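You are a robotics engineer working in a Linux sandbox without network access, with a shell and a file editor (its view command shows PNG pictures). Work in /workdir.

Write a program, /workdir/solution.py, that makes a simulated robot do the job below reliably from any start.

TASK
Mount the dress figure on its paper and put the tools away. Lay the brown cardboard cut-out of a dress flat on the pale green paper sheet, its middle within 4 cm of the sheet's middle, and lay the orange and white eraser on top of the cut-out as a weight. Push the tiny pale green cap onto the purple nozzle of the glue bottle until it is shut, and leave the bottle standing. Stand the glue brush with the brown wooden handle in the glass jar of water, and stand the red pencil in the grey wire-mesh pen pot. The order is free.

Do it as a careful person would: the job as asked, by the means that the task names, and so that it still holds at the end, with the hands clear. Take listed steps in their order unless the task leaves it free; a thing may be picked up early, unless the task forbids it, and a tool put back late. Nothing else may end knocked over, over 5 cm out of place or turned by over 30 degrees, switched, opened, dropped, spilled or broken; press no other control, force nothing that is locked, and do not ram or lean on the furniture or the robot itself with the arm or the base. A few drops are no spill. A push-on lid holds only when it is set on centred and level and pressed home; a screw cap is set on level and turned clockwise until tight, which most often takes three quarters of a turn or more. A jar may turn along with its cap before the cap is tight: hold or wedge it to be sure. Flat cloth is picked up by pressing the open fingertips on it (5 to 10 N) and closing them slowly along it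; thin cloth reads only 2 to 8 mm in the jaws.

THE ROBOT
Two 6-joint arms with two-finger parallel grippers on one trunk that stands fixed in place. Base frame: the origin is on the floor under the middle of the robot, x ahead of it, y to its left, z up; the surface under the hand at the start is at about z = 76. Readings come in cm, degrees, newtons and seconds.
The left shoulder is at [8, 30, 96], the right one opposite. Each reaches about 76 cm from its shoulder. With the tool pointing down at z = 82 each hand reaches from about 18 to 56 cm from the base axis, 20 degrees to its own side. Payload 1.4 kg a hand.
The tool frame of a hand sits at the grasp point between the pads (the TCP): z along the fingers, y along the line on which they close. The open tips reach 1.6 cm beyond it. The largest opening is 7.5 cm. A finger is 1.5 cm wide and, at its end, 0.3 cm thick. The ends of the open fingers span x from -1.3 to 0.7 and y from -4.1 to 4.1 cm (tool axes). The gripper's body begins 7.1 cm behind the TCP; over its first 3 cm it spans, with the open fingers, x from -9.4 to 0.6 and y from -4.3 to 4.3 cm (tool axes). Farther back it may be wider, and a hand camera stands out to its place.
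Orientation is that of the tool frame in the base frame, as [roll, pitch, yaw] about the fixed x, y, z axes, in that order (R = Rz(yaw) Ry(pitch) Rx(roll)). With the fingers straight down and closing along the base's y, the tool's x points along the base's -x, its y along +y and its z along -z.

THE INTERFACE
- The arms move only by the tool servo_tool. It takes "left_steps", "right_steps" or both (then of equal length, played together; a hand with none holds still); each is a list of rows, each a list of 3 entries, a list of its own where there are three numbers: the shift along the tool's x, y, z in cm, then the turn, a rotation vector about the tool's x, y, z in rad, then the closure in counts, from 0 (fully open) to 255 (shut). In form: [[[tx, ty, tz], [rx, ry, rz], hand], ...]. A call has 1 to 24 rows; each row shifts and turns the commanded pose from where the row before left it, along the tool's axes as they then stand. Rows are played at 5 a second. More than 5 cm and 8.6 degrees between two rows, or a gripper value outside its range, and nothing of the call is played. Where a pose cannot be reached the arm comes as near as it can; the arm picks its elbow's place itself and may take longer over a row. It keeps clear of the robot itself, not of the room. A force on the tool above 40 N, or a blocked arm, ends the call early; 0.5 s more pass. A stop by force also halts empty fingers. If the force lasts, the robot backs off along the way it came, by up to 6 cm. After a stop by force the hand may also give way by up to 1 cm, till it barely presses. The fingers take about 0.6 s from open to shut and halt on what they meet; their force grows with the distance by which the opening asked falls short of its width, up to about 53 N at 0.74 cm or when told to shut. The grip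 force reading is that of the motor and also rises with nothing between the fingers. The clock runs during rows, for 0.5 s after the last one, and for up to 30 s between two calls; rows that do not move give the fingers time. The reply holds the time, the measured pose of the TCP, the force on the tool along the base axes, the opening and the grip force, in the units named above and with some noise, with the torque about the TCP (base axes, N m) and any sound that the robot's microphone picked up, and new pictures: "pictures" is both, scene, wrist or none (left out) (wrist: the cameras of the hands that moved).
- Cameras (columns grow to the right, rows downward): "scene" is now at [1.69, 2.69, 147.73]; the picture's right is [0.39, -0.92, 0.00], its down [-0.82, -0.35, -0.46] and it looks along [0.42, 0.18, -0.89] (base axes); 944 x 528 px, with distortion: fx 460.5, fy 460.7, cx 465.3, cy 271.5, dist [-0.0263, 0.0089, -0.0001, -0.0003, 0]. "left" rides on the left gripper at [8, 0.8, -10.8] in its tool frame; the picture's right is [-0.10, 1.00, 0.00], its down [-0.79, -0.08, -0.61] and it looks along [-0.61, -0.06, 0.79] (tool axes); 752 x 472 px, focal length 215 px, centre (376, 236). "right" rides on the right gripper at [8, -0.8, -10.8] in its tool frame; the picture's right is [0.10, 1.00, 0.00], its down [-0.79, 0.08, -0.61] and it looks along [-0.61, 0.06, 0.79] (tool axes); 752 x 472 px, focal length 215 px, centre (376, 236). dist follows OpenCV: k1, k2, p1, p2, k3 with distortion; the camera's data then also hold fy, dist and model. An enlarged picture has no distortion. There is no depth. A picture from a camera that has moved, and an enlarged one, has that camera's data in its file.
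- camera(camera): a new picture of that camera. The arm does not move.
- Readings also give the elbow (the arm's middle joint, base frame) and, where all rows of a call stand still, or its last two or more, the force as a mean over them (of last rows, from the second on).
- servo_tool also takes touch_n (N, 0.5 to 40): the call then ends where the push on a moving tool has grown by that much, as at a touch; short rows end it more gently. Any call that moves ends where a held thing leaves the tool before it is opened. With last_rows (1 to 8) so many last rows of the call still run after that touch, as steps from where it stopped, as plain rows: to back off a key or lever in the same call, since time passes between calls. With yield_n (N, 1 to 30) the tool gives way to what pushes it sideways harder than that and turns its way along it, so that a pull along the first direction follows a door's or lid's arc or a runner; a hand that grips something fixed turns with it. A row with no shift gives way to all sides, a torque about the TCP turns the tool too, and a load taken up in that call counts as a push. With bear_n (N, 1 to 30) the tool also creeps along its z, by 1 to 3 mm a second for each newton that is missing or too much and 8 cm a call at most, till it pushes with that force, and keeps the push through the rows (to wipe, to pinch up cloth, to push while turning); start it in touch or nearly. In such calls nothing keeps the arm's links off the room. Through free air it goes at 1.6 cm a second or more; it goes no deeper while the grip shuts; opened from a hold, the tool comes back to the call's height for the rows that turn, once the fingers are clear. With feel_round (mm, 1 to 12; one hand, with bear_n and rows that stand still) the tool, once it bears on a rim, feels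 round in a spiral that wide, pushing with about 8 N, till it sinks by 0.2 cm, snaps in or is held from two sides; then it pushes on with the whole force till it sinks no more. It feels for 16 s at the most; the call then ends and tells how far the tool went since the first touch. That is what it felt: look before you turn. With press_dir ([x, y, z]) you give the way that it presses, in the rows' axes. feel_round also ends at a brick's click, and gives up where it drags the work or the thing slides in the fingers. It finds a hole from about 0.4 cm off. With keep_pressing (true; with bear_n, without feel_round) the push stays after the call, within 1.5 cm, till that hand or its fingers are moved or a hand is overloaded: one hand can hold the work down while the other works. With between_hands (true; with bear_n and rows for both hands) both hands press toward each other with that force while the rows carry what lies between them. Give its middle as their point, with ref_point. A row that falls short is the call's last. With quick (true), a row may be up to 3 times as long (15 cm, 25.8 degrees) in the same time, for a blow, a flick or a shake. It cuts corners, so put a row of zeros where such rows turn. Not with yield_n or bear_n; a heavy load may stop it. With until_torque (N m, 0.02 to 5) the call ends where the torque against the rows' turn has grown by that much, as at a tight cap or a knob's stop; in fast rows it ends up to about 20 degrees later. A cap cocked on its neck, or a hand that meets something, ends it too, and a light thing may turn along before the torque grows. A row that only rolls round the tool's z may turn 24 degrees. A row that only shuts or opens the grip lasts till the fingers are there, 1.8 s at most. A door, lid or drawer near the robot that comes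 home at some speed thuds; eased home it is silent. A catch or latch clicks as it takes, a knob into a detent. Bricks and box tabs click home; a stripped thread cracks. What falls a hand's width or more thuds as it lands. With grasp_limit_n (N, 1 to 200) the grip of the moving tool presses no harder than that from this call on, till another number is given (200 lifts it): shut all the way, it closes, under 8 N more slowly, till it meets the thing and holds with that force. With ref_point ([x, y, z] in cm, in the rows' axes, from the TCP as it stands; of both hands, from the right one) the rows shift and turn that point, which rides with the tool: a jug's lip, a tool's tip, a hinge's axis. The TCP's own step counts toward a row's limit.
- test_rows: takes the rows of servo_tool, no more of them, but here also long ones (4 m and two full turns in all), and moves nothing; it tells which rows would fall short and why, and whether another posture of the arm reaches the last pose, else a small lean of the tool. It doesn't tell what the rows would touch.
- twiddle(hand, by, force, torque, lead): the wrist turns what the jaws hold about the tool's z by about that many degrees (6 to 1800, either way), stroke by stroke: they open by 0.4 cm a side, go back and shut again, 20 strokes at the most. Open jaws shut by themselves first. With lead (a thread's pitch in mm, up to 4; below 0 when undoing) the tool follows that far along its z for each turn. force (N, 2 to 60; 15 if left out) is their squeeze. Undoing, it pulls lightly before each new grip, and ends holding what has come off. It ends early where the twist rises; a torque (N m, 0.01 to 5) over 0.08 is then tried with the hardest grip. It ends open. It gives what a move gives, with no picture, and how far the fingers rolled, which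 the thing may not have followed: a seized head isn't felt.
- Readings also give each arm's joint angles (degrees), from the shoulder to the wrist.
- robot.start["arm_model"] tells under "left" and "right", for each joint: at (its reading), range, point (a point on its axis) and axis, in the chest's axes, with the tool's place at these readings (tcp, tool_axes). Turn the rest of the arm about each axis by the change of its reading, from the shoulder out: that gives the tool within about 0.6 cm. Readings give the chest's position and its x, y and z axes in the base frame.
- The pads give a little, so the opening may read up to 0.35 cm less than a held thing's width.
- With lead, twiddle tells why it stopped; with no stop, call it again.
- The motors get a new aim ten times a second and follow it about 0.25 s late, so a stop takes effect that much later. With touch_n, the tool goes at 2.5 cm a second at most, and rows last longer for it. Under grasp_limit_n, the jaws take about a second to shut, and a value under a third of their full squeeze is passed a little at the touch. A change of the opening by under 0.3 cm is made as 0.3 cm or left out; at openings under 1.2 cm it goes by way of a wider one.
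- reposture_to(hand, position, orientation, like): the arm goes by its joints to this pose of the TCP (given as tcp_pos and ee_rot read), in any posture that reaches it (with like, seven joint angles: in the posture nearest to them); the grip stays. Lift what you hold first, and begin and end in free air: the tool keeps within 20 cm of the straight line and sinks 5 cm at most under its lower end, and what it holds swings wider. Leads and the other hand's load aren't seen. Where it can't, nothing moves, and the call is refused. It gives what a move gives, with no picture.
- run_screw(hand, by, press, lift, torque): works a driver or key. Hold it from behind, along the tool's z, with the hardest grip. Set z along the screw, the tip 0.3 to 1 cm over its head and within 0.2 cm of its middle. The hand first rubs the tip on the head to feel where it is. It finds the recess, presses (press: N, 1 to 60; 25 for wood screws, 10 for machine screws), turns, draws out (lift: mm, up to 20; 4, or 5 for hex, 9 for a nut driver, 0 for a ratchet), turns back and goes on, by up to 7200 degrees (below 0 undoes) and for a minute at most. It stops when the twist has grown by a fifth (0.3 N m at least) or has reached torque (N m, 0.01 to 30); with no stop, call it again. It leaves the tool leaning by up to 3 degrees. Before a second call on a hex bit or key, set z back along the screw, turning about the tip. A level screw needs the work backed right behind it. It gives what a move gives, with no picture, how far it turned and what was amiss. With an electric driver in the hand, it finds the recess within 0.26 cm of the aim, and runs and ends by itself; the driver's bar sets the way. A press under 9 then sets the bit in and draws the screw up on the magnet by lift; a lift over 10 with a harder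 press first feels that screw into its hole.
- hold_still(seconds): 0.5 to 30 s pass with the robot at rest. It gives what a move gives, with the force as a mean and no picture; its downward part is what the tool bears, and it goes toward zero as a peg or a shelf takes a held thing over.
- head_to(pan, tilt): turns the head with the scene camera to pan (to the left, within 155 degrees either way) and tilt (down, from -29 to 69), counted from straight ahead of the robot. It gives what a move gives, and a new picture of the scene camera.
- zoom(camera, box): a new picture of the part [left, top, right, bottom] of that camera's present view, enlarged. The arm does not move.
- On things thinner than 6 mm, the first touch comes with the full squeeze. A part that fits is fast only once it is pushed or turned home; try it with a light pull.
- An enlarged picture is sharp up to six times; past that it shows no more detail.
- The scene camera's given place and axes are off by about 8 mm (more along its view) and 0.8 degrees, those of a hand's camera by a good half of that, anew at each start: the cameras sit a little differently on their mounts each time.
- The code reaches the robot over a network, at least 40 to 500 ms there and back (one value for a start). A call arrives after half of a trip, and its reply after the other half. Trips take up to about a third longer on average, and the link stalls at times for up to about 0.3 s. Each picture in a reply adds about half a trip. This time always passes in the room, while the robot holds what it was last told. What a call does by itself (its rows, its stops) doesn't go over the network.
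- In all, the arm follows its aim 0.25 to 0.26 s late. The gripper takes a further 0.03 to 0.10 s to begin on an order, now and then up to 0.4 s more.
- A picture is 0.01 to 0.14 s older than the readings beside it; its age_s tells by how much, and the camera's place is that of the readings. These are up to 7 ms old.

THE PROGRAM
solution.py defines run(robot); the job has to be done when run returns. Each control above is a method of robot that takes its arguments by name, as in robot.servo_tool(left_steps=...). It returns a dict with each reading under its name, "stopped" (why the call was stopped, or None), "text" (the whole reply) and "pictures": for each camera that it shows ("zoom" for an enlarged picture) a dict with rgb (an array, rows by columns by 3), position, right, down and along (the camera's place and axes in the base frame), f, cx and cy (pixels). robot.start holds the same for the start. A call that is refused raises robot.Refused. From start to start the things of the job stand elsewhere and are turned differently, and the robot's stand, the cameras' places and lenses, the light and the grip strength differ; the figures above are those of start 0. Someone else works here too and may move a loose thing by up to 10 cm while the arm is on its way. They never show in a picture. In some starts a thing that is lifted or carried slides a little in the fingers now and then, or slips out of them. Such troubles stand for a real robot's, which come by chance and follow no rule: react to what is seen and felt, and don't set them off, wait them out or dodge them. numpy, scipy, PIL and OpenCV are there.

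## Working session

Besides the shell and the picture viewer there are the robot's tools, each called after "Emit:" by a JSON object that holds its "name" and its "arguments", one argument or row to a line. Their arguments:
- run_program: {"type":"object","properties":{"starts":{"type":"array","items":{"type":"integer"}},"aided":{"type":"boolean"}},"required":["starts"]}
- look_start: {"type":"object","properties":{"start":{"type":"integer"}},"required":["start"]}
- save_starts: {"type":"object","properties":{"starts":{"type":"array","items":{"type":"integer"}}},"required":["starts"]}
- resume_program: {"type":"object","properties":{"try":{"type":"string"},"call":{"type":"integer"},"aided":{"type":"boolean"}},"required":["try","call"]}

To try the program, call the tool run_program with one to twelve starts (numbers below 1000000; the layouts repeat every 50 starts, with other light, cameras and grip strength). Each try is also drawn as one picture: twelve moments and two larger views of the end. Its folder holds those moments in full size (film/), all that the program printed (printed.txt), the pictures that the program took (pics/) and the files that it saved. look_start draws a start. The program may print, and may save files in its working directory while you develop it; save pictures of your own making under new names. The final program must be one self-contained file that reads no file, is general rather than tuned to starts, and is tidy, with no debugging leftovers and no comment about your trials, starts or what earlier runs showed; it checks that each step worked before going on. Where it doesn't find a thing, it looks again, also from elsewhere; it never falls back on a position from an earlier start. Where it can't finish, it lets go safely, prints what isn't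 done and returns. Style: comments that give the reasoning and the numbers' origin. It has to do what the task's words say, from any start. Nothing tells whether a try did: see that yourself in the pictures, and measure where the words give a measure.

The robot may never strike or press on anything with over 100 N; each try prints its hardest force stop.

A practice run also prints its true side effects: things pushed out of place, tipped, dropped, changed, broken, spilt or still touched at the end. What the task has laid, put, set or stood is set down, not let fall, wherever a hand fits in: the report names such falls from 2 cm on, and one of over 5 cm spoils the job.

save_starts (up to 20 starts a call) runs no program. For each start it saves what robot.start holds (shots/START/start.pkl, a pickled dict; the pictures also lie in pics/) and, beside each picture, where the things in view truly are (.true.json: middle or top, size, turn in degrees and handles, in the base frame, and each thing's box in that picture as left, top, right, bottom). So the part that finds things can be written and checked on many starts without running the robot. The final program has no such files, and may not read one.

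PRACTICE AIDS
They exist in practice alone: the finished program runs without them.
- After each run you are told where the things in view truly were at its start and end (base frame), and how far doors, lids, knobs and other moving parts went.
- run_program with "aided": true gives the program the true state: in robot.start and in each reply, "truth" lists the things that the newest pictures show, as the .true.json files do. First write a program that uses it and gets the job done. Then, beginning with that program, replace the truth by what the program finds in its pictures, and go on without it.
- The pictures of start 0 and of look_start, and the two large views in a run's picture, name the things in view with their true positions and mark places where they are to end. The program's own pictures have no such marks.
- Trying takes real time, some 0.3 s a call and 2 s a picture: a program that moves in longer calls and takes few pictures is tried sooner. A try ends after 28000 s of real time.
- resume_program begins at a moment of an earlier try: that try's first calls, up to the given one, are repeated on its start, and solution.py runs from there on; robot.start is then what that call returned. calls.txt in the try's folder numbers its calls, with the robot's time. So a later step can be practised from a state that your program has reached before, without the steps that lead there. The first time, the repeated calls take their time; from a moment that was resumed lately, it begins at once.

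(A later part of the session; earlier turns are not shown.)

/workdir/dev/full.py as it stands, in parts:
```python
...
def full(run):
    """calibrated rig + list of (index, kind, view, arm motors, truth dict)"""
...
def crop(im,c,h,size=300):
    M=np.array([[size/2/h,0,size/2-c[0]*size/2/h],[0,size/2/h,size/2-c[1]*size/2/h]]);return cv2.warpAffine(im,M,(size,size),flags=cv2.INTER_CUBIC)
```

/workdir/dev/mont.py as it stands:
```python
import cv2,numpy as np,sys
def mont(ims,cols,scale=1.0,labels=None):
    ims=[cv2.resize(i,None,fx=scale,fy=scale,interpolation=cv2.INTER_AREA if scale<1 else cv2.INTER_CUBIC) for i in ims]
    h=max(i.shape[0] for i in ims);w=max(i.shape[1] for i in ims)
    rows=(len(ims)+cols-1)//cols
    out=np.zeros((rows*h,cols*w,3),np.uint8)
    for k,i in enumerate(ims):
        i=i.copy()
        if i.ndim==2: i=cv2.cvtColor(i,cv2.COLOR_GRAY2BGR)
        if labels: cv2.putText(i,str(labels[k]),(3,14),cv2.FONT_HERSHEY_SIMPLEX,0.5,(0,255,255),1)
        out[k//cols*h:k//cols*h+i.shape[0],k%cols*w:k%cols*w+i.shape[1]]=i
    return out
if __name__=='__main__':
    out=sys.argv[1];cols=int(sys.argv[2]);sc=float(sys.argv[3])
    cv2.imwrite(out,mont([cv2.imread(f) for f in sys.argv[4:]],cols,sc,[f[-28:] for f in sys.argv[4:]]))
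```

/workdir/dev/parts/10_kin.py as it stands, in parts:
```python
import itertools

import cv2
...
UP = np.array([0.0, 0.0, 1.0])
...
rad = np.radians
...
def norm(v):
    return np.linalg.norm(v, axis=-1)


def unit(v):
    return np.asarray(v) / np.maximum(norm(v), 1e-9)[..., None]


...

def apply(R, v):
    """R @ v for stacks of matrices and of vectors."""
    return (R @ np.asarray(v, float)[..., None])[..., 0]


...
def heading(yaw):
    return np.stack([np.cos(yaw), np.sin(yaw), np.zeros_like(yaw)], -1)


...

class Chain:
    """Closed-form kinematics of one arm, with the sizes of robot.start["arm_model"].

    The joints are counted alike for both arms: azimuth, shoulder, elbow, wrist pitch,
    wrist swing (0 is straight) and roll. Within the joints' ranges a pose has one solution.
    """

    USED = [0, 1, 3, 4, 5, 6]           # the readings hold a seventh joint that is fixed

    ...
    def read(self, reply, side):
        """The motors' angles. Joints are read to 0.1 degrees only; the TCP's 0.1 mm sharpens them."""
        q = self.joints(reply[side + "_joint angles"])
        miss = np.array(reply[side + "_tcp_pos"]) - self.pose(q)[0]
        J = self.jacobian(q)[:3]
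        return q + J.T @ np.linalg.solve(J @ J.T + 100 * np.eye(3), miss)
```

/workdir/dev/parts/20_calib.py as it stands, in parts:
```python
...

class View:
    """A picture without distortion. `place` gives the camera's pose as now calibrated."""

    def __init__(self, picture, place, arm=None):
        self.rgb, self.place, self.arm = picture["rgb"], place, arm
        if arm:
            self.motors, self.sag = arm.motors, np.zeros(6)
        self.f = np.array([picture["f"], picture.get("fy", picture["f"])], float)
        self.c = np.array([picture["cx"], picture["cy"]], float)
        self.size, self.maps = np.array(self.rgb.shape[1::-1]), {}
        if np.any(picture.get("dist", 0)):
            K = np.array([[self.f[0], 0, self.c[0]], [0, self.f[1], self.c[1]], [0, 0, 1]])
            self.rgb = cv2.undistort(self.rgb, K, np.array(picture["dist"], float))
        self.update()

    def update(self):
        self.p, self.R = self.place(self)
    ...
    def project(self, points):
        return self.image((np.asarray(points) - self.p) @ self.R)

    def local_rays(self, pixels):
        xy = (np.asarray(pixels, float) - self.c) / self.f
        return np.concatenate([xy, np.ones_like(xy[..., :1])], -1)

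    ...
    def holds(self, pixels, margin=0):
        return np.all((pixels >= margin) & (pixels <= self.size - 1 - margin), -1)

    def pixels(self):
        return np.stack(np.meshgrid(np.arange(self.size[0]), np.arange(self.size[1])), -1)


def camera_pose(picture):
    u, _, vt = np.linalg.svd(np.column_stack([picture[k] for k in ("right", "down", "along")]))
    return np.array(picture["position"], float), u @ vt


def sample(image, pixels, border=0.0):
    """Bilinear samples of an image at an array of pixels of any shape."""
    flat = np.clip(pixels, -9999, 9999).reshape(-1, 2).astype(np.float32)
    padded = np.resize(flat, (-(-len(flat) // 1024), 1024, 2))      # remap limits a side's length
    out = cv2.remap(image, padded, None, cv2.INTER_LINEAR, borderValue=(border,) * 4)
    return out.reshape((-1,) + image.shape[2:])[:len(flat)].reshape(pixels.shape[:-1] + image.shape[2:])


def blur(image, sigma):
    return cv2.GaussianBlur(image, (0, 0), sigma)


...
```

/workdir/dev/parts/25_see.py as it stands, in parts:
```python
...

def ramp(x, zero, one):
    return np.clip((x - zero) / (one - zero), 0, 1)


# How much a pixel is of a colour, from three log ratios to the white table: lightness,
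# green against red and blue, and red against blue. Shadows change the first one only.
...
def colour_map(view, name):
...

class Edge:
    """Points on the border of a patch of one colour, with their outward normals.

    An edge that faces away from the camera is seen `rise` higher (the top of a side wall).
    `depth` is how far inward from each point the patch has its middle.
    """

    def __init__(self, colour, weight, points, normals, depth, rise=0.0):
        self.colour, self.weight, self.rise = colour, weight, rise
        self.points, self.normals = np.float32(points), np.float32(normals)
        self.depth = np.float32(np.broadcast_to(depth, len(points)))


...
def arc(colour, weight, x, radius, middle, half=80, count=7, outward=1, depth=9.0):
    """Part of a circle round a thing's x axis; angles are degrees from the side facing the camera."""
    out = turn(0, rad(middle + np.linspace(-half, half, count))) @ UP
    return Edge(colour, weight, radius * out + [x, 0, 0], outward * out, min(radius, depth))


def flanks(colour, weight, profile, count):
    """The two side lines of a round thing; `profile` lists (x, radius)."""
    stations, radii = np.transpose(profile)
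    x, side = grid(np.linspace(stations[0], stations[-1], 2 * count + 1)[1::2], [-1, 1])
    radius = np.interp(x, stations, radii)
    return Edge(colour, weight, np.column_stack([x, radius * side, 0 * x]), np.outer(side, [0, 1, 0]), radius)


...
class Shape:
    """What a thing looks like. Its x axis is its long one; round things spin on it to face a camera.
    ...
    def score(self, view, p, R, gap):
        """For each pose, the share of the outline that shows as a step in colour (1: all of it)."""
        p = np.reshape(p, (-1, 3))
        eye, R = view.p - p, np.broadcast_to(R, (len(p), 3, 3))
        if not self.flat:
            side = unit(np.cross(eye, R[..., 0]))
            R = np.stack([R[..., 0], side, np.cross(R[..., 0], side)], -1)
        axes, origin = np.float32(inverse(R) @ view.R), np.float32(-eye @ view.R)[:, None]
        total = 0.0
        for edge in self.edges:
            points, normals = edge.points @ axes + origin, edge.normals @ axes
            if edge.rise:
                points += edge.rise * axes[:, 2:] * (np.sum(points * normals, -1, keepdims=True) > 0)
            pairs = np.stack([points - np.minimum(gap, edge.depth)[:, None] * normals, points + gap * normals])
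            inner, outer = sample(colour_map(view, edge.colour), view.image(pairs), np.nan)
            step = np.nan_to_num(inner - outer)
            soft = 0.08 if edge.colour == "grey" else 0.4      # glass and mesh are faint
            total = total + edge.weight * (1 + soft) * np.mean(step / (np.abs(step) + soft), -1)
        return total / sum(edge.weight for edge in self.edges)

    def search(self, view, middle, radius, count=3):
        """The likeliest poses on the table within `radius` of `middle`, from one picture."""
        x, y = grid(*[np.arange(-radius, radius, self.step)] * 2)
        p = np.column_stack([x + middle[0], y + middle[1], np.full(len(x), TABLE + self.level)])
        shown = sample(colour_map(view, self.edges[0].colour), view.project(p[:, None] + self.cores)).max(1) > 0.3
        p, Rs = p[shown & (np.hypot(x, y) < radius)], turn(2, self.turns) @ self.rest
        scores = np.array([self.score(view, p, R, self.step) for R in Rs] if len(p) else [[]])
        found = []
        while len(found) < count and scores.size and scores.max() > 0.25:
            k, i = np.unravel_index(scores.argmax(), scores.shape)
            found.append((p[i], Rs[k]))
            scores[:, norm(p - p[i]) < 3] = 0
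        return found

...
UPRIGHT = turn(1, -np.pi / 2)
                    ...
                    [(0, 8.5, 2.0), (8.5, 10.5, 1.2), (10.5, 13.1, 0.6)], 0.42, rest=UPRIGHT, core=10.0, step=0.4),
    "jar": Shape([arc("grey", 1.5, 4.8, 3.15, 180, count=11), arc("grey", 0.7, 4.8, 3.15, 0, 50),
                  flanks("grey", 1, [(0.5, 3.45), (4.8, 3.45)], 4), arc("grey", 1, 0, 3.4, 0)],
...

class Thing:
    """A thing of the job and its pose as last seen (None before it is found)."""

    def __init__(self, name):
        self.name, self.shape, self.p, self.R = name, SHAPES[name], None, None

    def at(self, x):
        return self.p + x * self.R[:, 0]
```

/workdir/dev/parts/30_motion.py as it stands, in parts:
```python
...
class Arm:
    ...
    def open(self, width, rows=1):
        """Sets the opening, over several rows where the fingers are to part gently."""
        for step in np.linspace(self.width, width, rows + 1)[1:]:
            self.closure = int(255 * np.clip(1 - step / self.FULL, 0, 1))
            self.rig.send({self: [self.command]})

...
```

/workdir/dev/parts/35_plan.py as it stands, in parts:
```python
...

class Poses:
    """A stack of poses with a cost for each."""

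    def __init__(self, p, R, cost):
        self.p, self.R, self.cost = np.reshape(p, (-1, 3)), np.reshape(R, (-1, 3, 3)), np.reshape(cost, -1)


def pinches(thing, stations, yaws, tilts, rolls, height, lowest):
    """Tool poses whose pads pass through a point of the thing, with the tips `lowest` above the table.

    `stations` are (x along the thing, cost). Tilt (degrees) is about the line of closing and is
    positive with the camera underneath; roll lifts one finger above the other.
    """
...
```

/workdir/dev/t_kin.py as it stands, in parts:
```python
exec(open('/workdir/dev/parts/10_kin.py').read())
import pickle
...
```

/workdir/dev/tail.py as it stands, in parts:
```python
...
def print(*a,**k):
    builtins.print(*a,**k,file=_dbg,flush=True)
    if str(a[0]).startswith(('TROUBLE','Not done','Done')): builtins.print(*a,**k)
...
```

View /tmp/m.png

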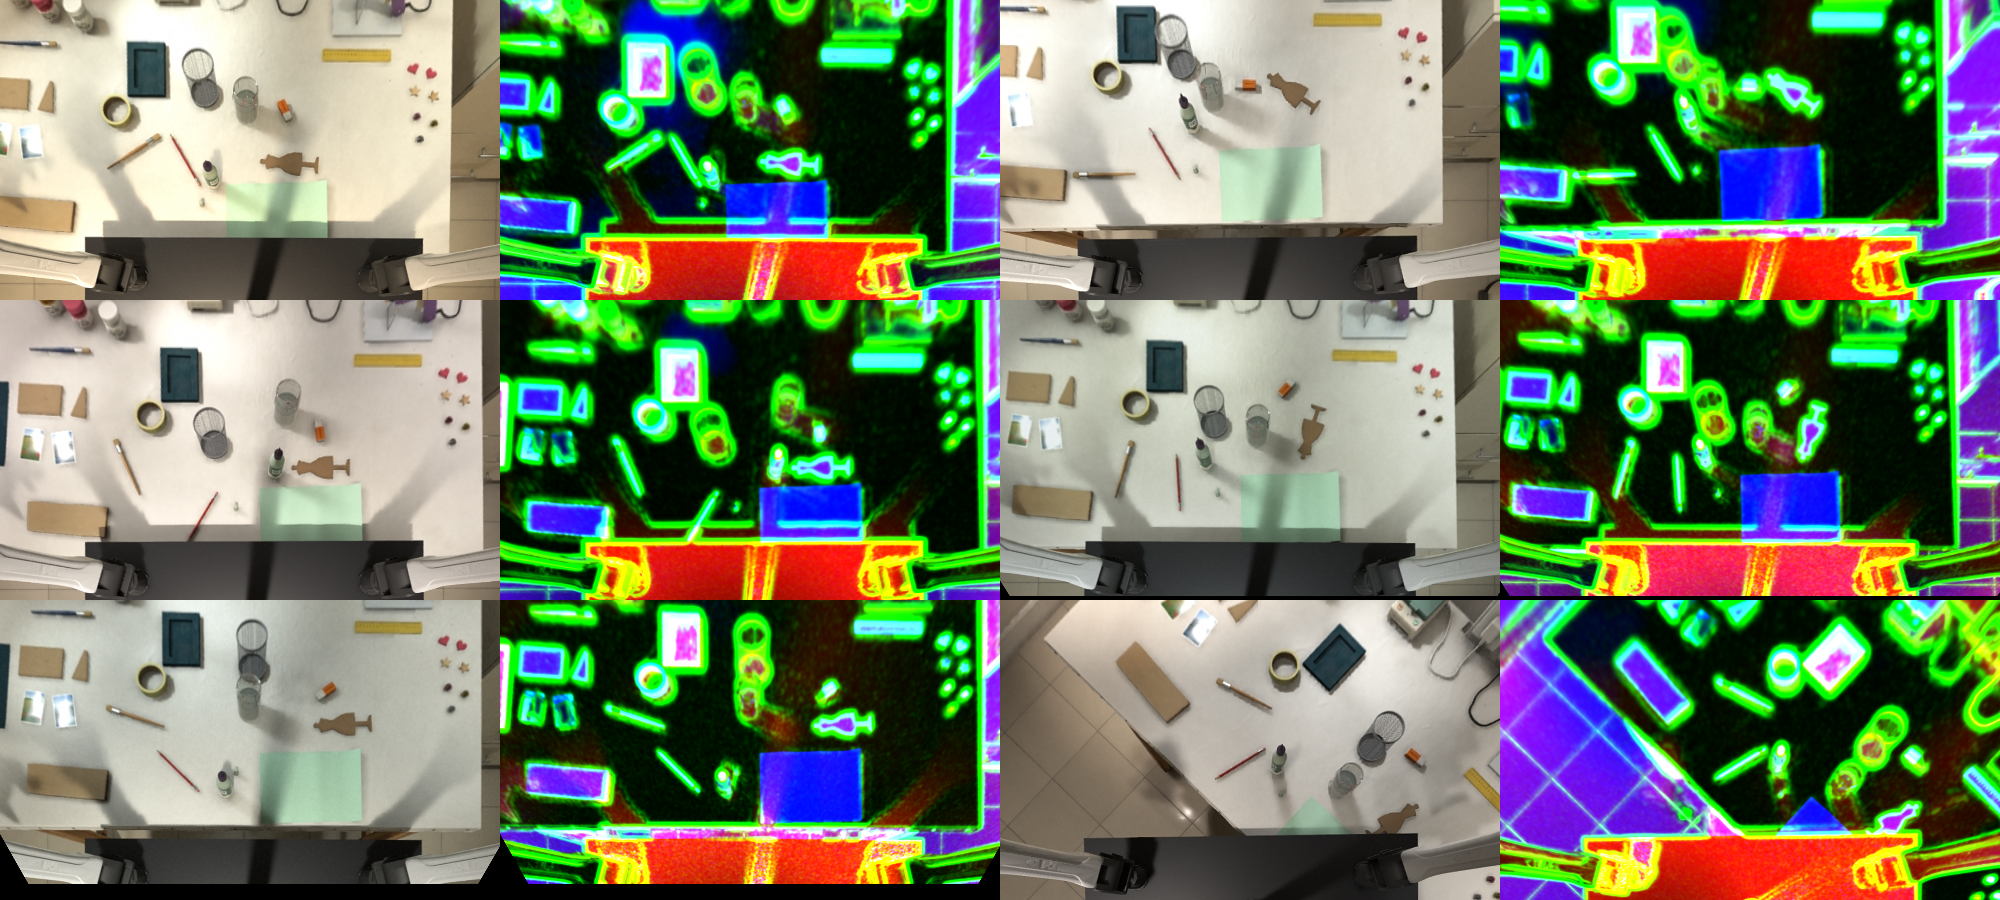

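```bash
cd /workdir; cp -r dev/parts /tmp/parts_old; python3 - <<'E'
import re
def sub(f,a,b):
    s=open(f).read();assert s.count(a)==1,(f,a,s.count(a));open(f,'w').write(s.replace(a,b))
f='dev/parts/10_kin.py'
sub(f,'import itertools\n','import copy\nimport itertools\n')
sub(f,'''def apply(R, v):''','''def ramp(x, zero, one):
    return np.clip((x - zero) / (one - zero), 0, 1)


def apply(R, v):''')
sub(f,'''class Chain:''','''class Poses:
    """One pose or a stack of them, with a cost for each."""

    def __init__(self, p, R, cost=0.0):
        self.p, self.R = np.asarray(p, float), np.asarray(R, float)
        self.cost = cost + np.zeros(self.p.shape[:-1])

    def __getitem__(self, k):
        return Poses(self.p[k], self.R[k], self.cost[k])


class Chain:''')
f='dev/parts/20_calib.py'
sub(f,'''        self.size, self.maps = np.array(self.rgb.shape[1::-1]), {}
''','''        self.size = np.array(self.rgb.shape[1::-1])
''')
sub(f,'''    def __init__(self, picture, place, arm=None):
        self.rgb,''','''    def __init__(self, picture, place, arm=None, white=None):
        self.rgb,''')
sub(f,'''        self.update()

    def update(self):''','''        self.levels, self.maps = log_colours(self.rgb), {}
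        self.white = table_white(self.rgb, self.levels) if white is None else white
        self.update()

    def update(self):''')
sub(f,'''np.arange(self.size[1])), -1)

''','''np.arange(self.size[1])), -1)

    def colour(self, name):
        """A map of how much each pixel is of one of the COLOURS."""
        if name not in self.maps:
            self.maps[name] = COLOURS[name](*np.moveaxis(self.levels - self.white, -1, 0)).astype(np.float32)
        return self.maps[name]

    def veiled(self, centres, radii):
        """A copy that is blank wherever one of the spheres would be seen."""
        rays, ways = unit(self.local_rays(self.pixels()[2::4, 2::4]) @ self.R.T), centres - self.p
        covered = np.any(rays @ ways.T > np.sqrt(np.maximum(norm(ways) ** 2 - radii**2, 0)), -1)
        other = copy.copy(self)
        other.levels, other.maps = self.levels.copy(), {}
        other.levels[cv2.resize(np.uint8(covered), self.size.tolist()) > 0] = np.nan
        return other

''')
sub(f,'''class View:''','''def log_colours(rgb):
    """Three log levels for each pixel: lightness, green against red and blue, and red against blue."""
    red, green, blue = np.moveaxis(np.log(blur(rgb.astype(np.float32), 0.7) + 8), -1, 0)
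    return np.stack([(red + green + blue) / 3, green - (red + blue) / 2, red - blue], -1)


def table_white(rgb, levels):
    """The white table's levels: it is the least green of what is bright, as the sheet is nearly as bright."""
    peak = rgb[::5, ::5].max(-1)
    bright = levels[::5, ::5][peak <= max(249, peak.min())]
    bright = bright[bright[:, 0] >= np.percentile(bright[:, 0], 65)]
    return np.median(bright[bright[:, 1] <= np.median(bright[:, 1])], 0)


# How much a pixel is of a colour, from its levels less the table's. Shadows change the lightness only.
COLOURS = {
    "sheet": lambda light, green, warm: ramp(green, 0.01, 0.13) * ramp(warm, 0.2, 0.05),
    "mint": lambda light, green, warm: ramp(green, 0.005, 0.09) * ramp(warm, 0.3, 0.15) * ramp(light, -1.6, -1.2),
    "label": lambda light, green, warm: ramp(green, 0.04, 0.15) * ramp(light, -0.5, -0.9) * ramp(warm, 0.2, 0.05),
    "brown": lambda light, green, warm: (ramp(warm, 0.08, 0.45) * ramp(warm, 1.1, 0.8)
                                         * ramp(np.abs(green - 0.04), 0.2, 0.1)),
    "orange": lambda light, green, warm: ramp(warm, 0.45, 1.2) * ramp(np.abs(green - 0.08), 0.3, 0.15),
    "red": lambda light, green, warm: ramp(green, -0.03, -0.28) * ramp(warm, 0.1, 0.4),
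    "purple": lambda light, green, warm: ramp(green, -0.02, -0.17) * ramp(warm, 0.3, 0.1) * ramp(light, -0.3, -0.8),
    "grey": lambda light, green, warm: (ramp(light, 0.3, -1.1) * ramp(light, -2.0, -1.5)
                                        * ramp(np.hypot(2 * green, warm), 0.4, 0.22)),
    "bare": lambda light, green, warm: ((np.hypot(2 * green, warm) < 0.17) & (light > -0.8)
                                        & (blur(np.abs(light - blur(light, 3.0)), 1.5) < 0.04)),
}


class View:''')
f='dev/parts/25_see.py'
s=open(f).read()
s=s[:s.index('def ramp(')]+s[s.index('class Edge:'):]
s=s.replace('colour_map(view, edge.colour)','view.colour(edge.colour)').replace('colour_map(view, self.edges[0].colour)','view.colour(self.edges[0].colour)')
a=s.index('    "jar": Shape(');b=s.index('}\n\n\nclass Thing')
s=s[:a]+'''    # The jar shows by the water in it, which stands 4.4 cm high, and by its rim.
    "jar": Shape([arc("grey", 1.5, 4.4, 3.2, 180, count=11), arc("grey", 0.7, 4.4, 3.2, 0, 50),
                  flanks("grey", 0.7, [(0.6, 3.3), (4.4, 3.3)], 4), arc("grey", 0.7, 0.4, 3.2, 0),
                  arc("grey", 1, 8.7, 3.3, 180, count=11, depth=0.2),
                  arc("grey", 0.7, 8.5, 2.9, 180, 60, outward=-1, depth=0.2)],
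                 [(0, 8.8, 3.5)], 0.47, rest=UPRIGHT, core=4.4, step=0.4),
    "pot": Shape([arc("grey", 1, 0.8, 4.1, 180), arc("grey", 1, 0.1, 4.15, 0),
                  flanks("grey", 1, [(1, 4.1), (9, 4.1)], 5), arc("grey", 1, 9.6, 4.15, 180, count=11, depth=0.2),
                  arc("grey", 1, 9.0, 3.8, 180, 60, outward=-1, depth=0.2),
                  arc("grey", 1, 9.4, 3.65, 0, 60, outward=-1, depth=0.2)],
                 [(0, 9.8, 4.1)], 0.5, rest=UPRIGHT, core=0.5, step=0.4),
'''+s[b:]
open(f,'w').write(s)
E
cat > /tmp/o.py <<'E'
exec(open('/workdir/dev/full.py').read())
ims=[]
for run in ['013']+[f'014_start{s}' for s in (101,105,106,108,109,110,111)]:
    rig,out,log=full(run);T0={t['name']:t for t in [r for n,k,r in log if n=='head_to'][0]['truth']}
    c=np.array(T0['eraser']['centre'])-1.15*heading(rad(T0['eraser']['yaw']));o=[]
    for i,k,v,m,T in out:
        if 'eraser' in T and norm(np.array(T['eraser']['centre'])-T0['eraser']['centre'])<.3 and v.holds(v.project(c),20) and (i>8 or k=='scene'):
            L=sample(v.levels-v.white,v.project(c+.6*UP+np.array([[0,0,0],[.4,.3,0],[-.4,-.3,0]]))).mean(0)
            o.append(f'{k[0]}{L}')
            if run[-3:]=='108': ims.append(crop(v.rgb[...,::-1].copy(),v.project(c),60))
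    print(run[-3:],*o[:6])
cv2.imwrite('/tmp/m.png',mont(ims,6))
E
python3 /tmp/o.py
```

```text
013 s[-0.96  0.17  1.58] r[-0.79  0.07  1.32] r[-0.84  0.06  1.3 ] r[-0.76  0.09  1.31] s[-0.98  0.17  1.56] r[-0.8   0.1   1.38]
101 s[-0.9   0.11  1.42] r[-0.58 -0.05  0.94] r[-0.59 -0.04  0.94] r[-1.7  -0.    0.76] s[-0.9   0.12  1.42] r[-1.78  0.09  0.01]
105 s[-0.84  0.12  1.42] r[-1.32  0.01  0.02] r[-1.35  0.    0.03] r[-1.52 -0.   -0.03] s[-0.81  0.12  1.43] r[-1.73  0.   -0.02]
106 s[-0.77  0.07  1.15] r[-1.54  0.05  0.  ] r[-1.55  0.04 -0.  ] r[-0.43 -0.03  0.55] s[-0.71  0.07  1.14] r[-0.6  -0.02  0.81]
108 s[-0.89  0.1   1.33] r[-0.4  -0.05  0.35] r[-0.49 -0.04  0.31] s[-0.87  0.09  1.3 ] r[-0.48 -0.04  0.39] l[-0.94  0.11  1.44]
109 s[-1.01  0.13  1.49] r[-0.87  0.09  1.39] r[-0.87  0.1   1.44] r[-0.82  0.05  1.26] s[-0.67  0.    0.06] r[-0.82  0.08  1.31]
110 s[-0.91  0.11  1.43] r[-0.75 -0.07  0.84] r[-0.9   0.08  1.36]
111 s[-1.05  0.08  1.33] r[-1.12  0.1   1.39] r[-1.13  0.08  0.98] r[-1.46  0.03  0.07] s[-1.04  0.09  1.31] r[-1.17  0.08  1.32]
```

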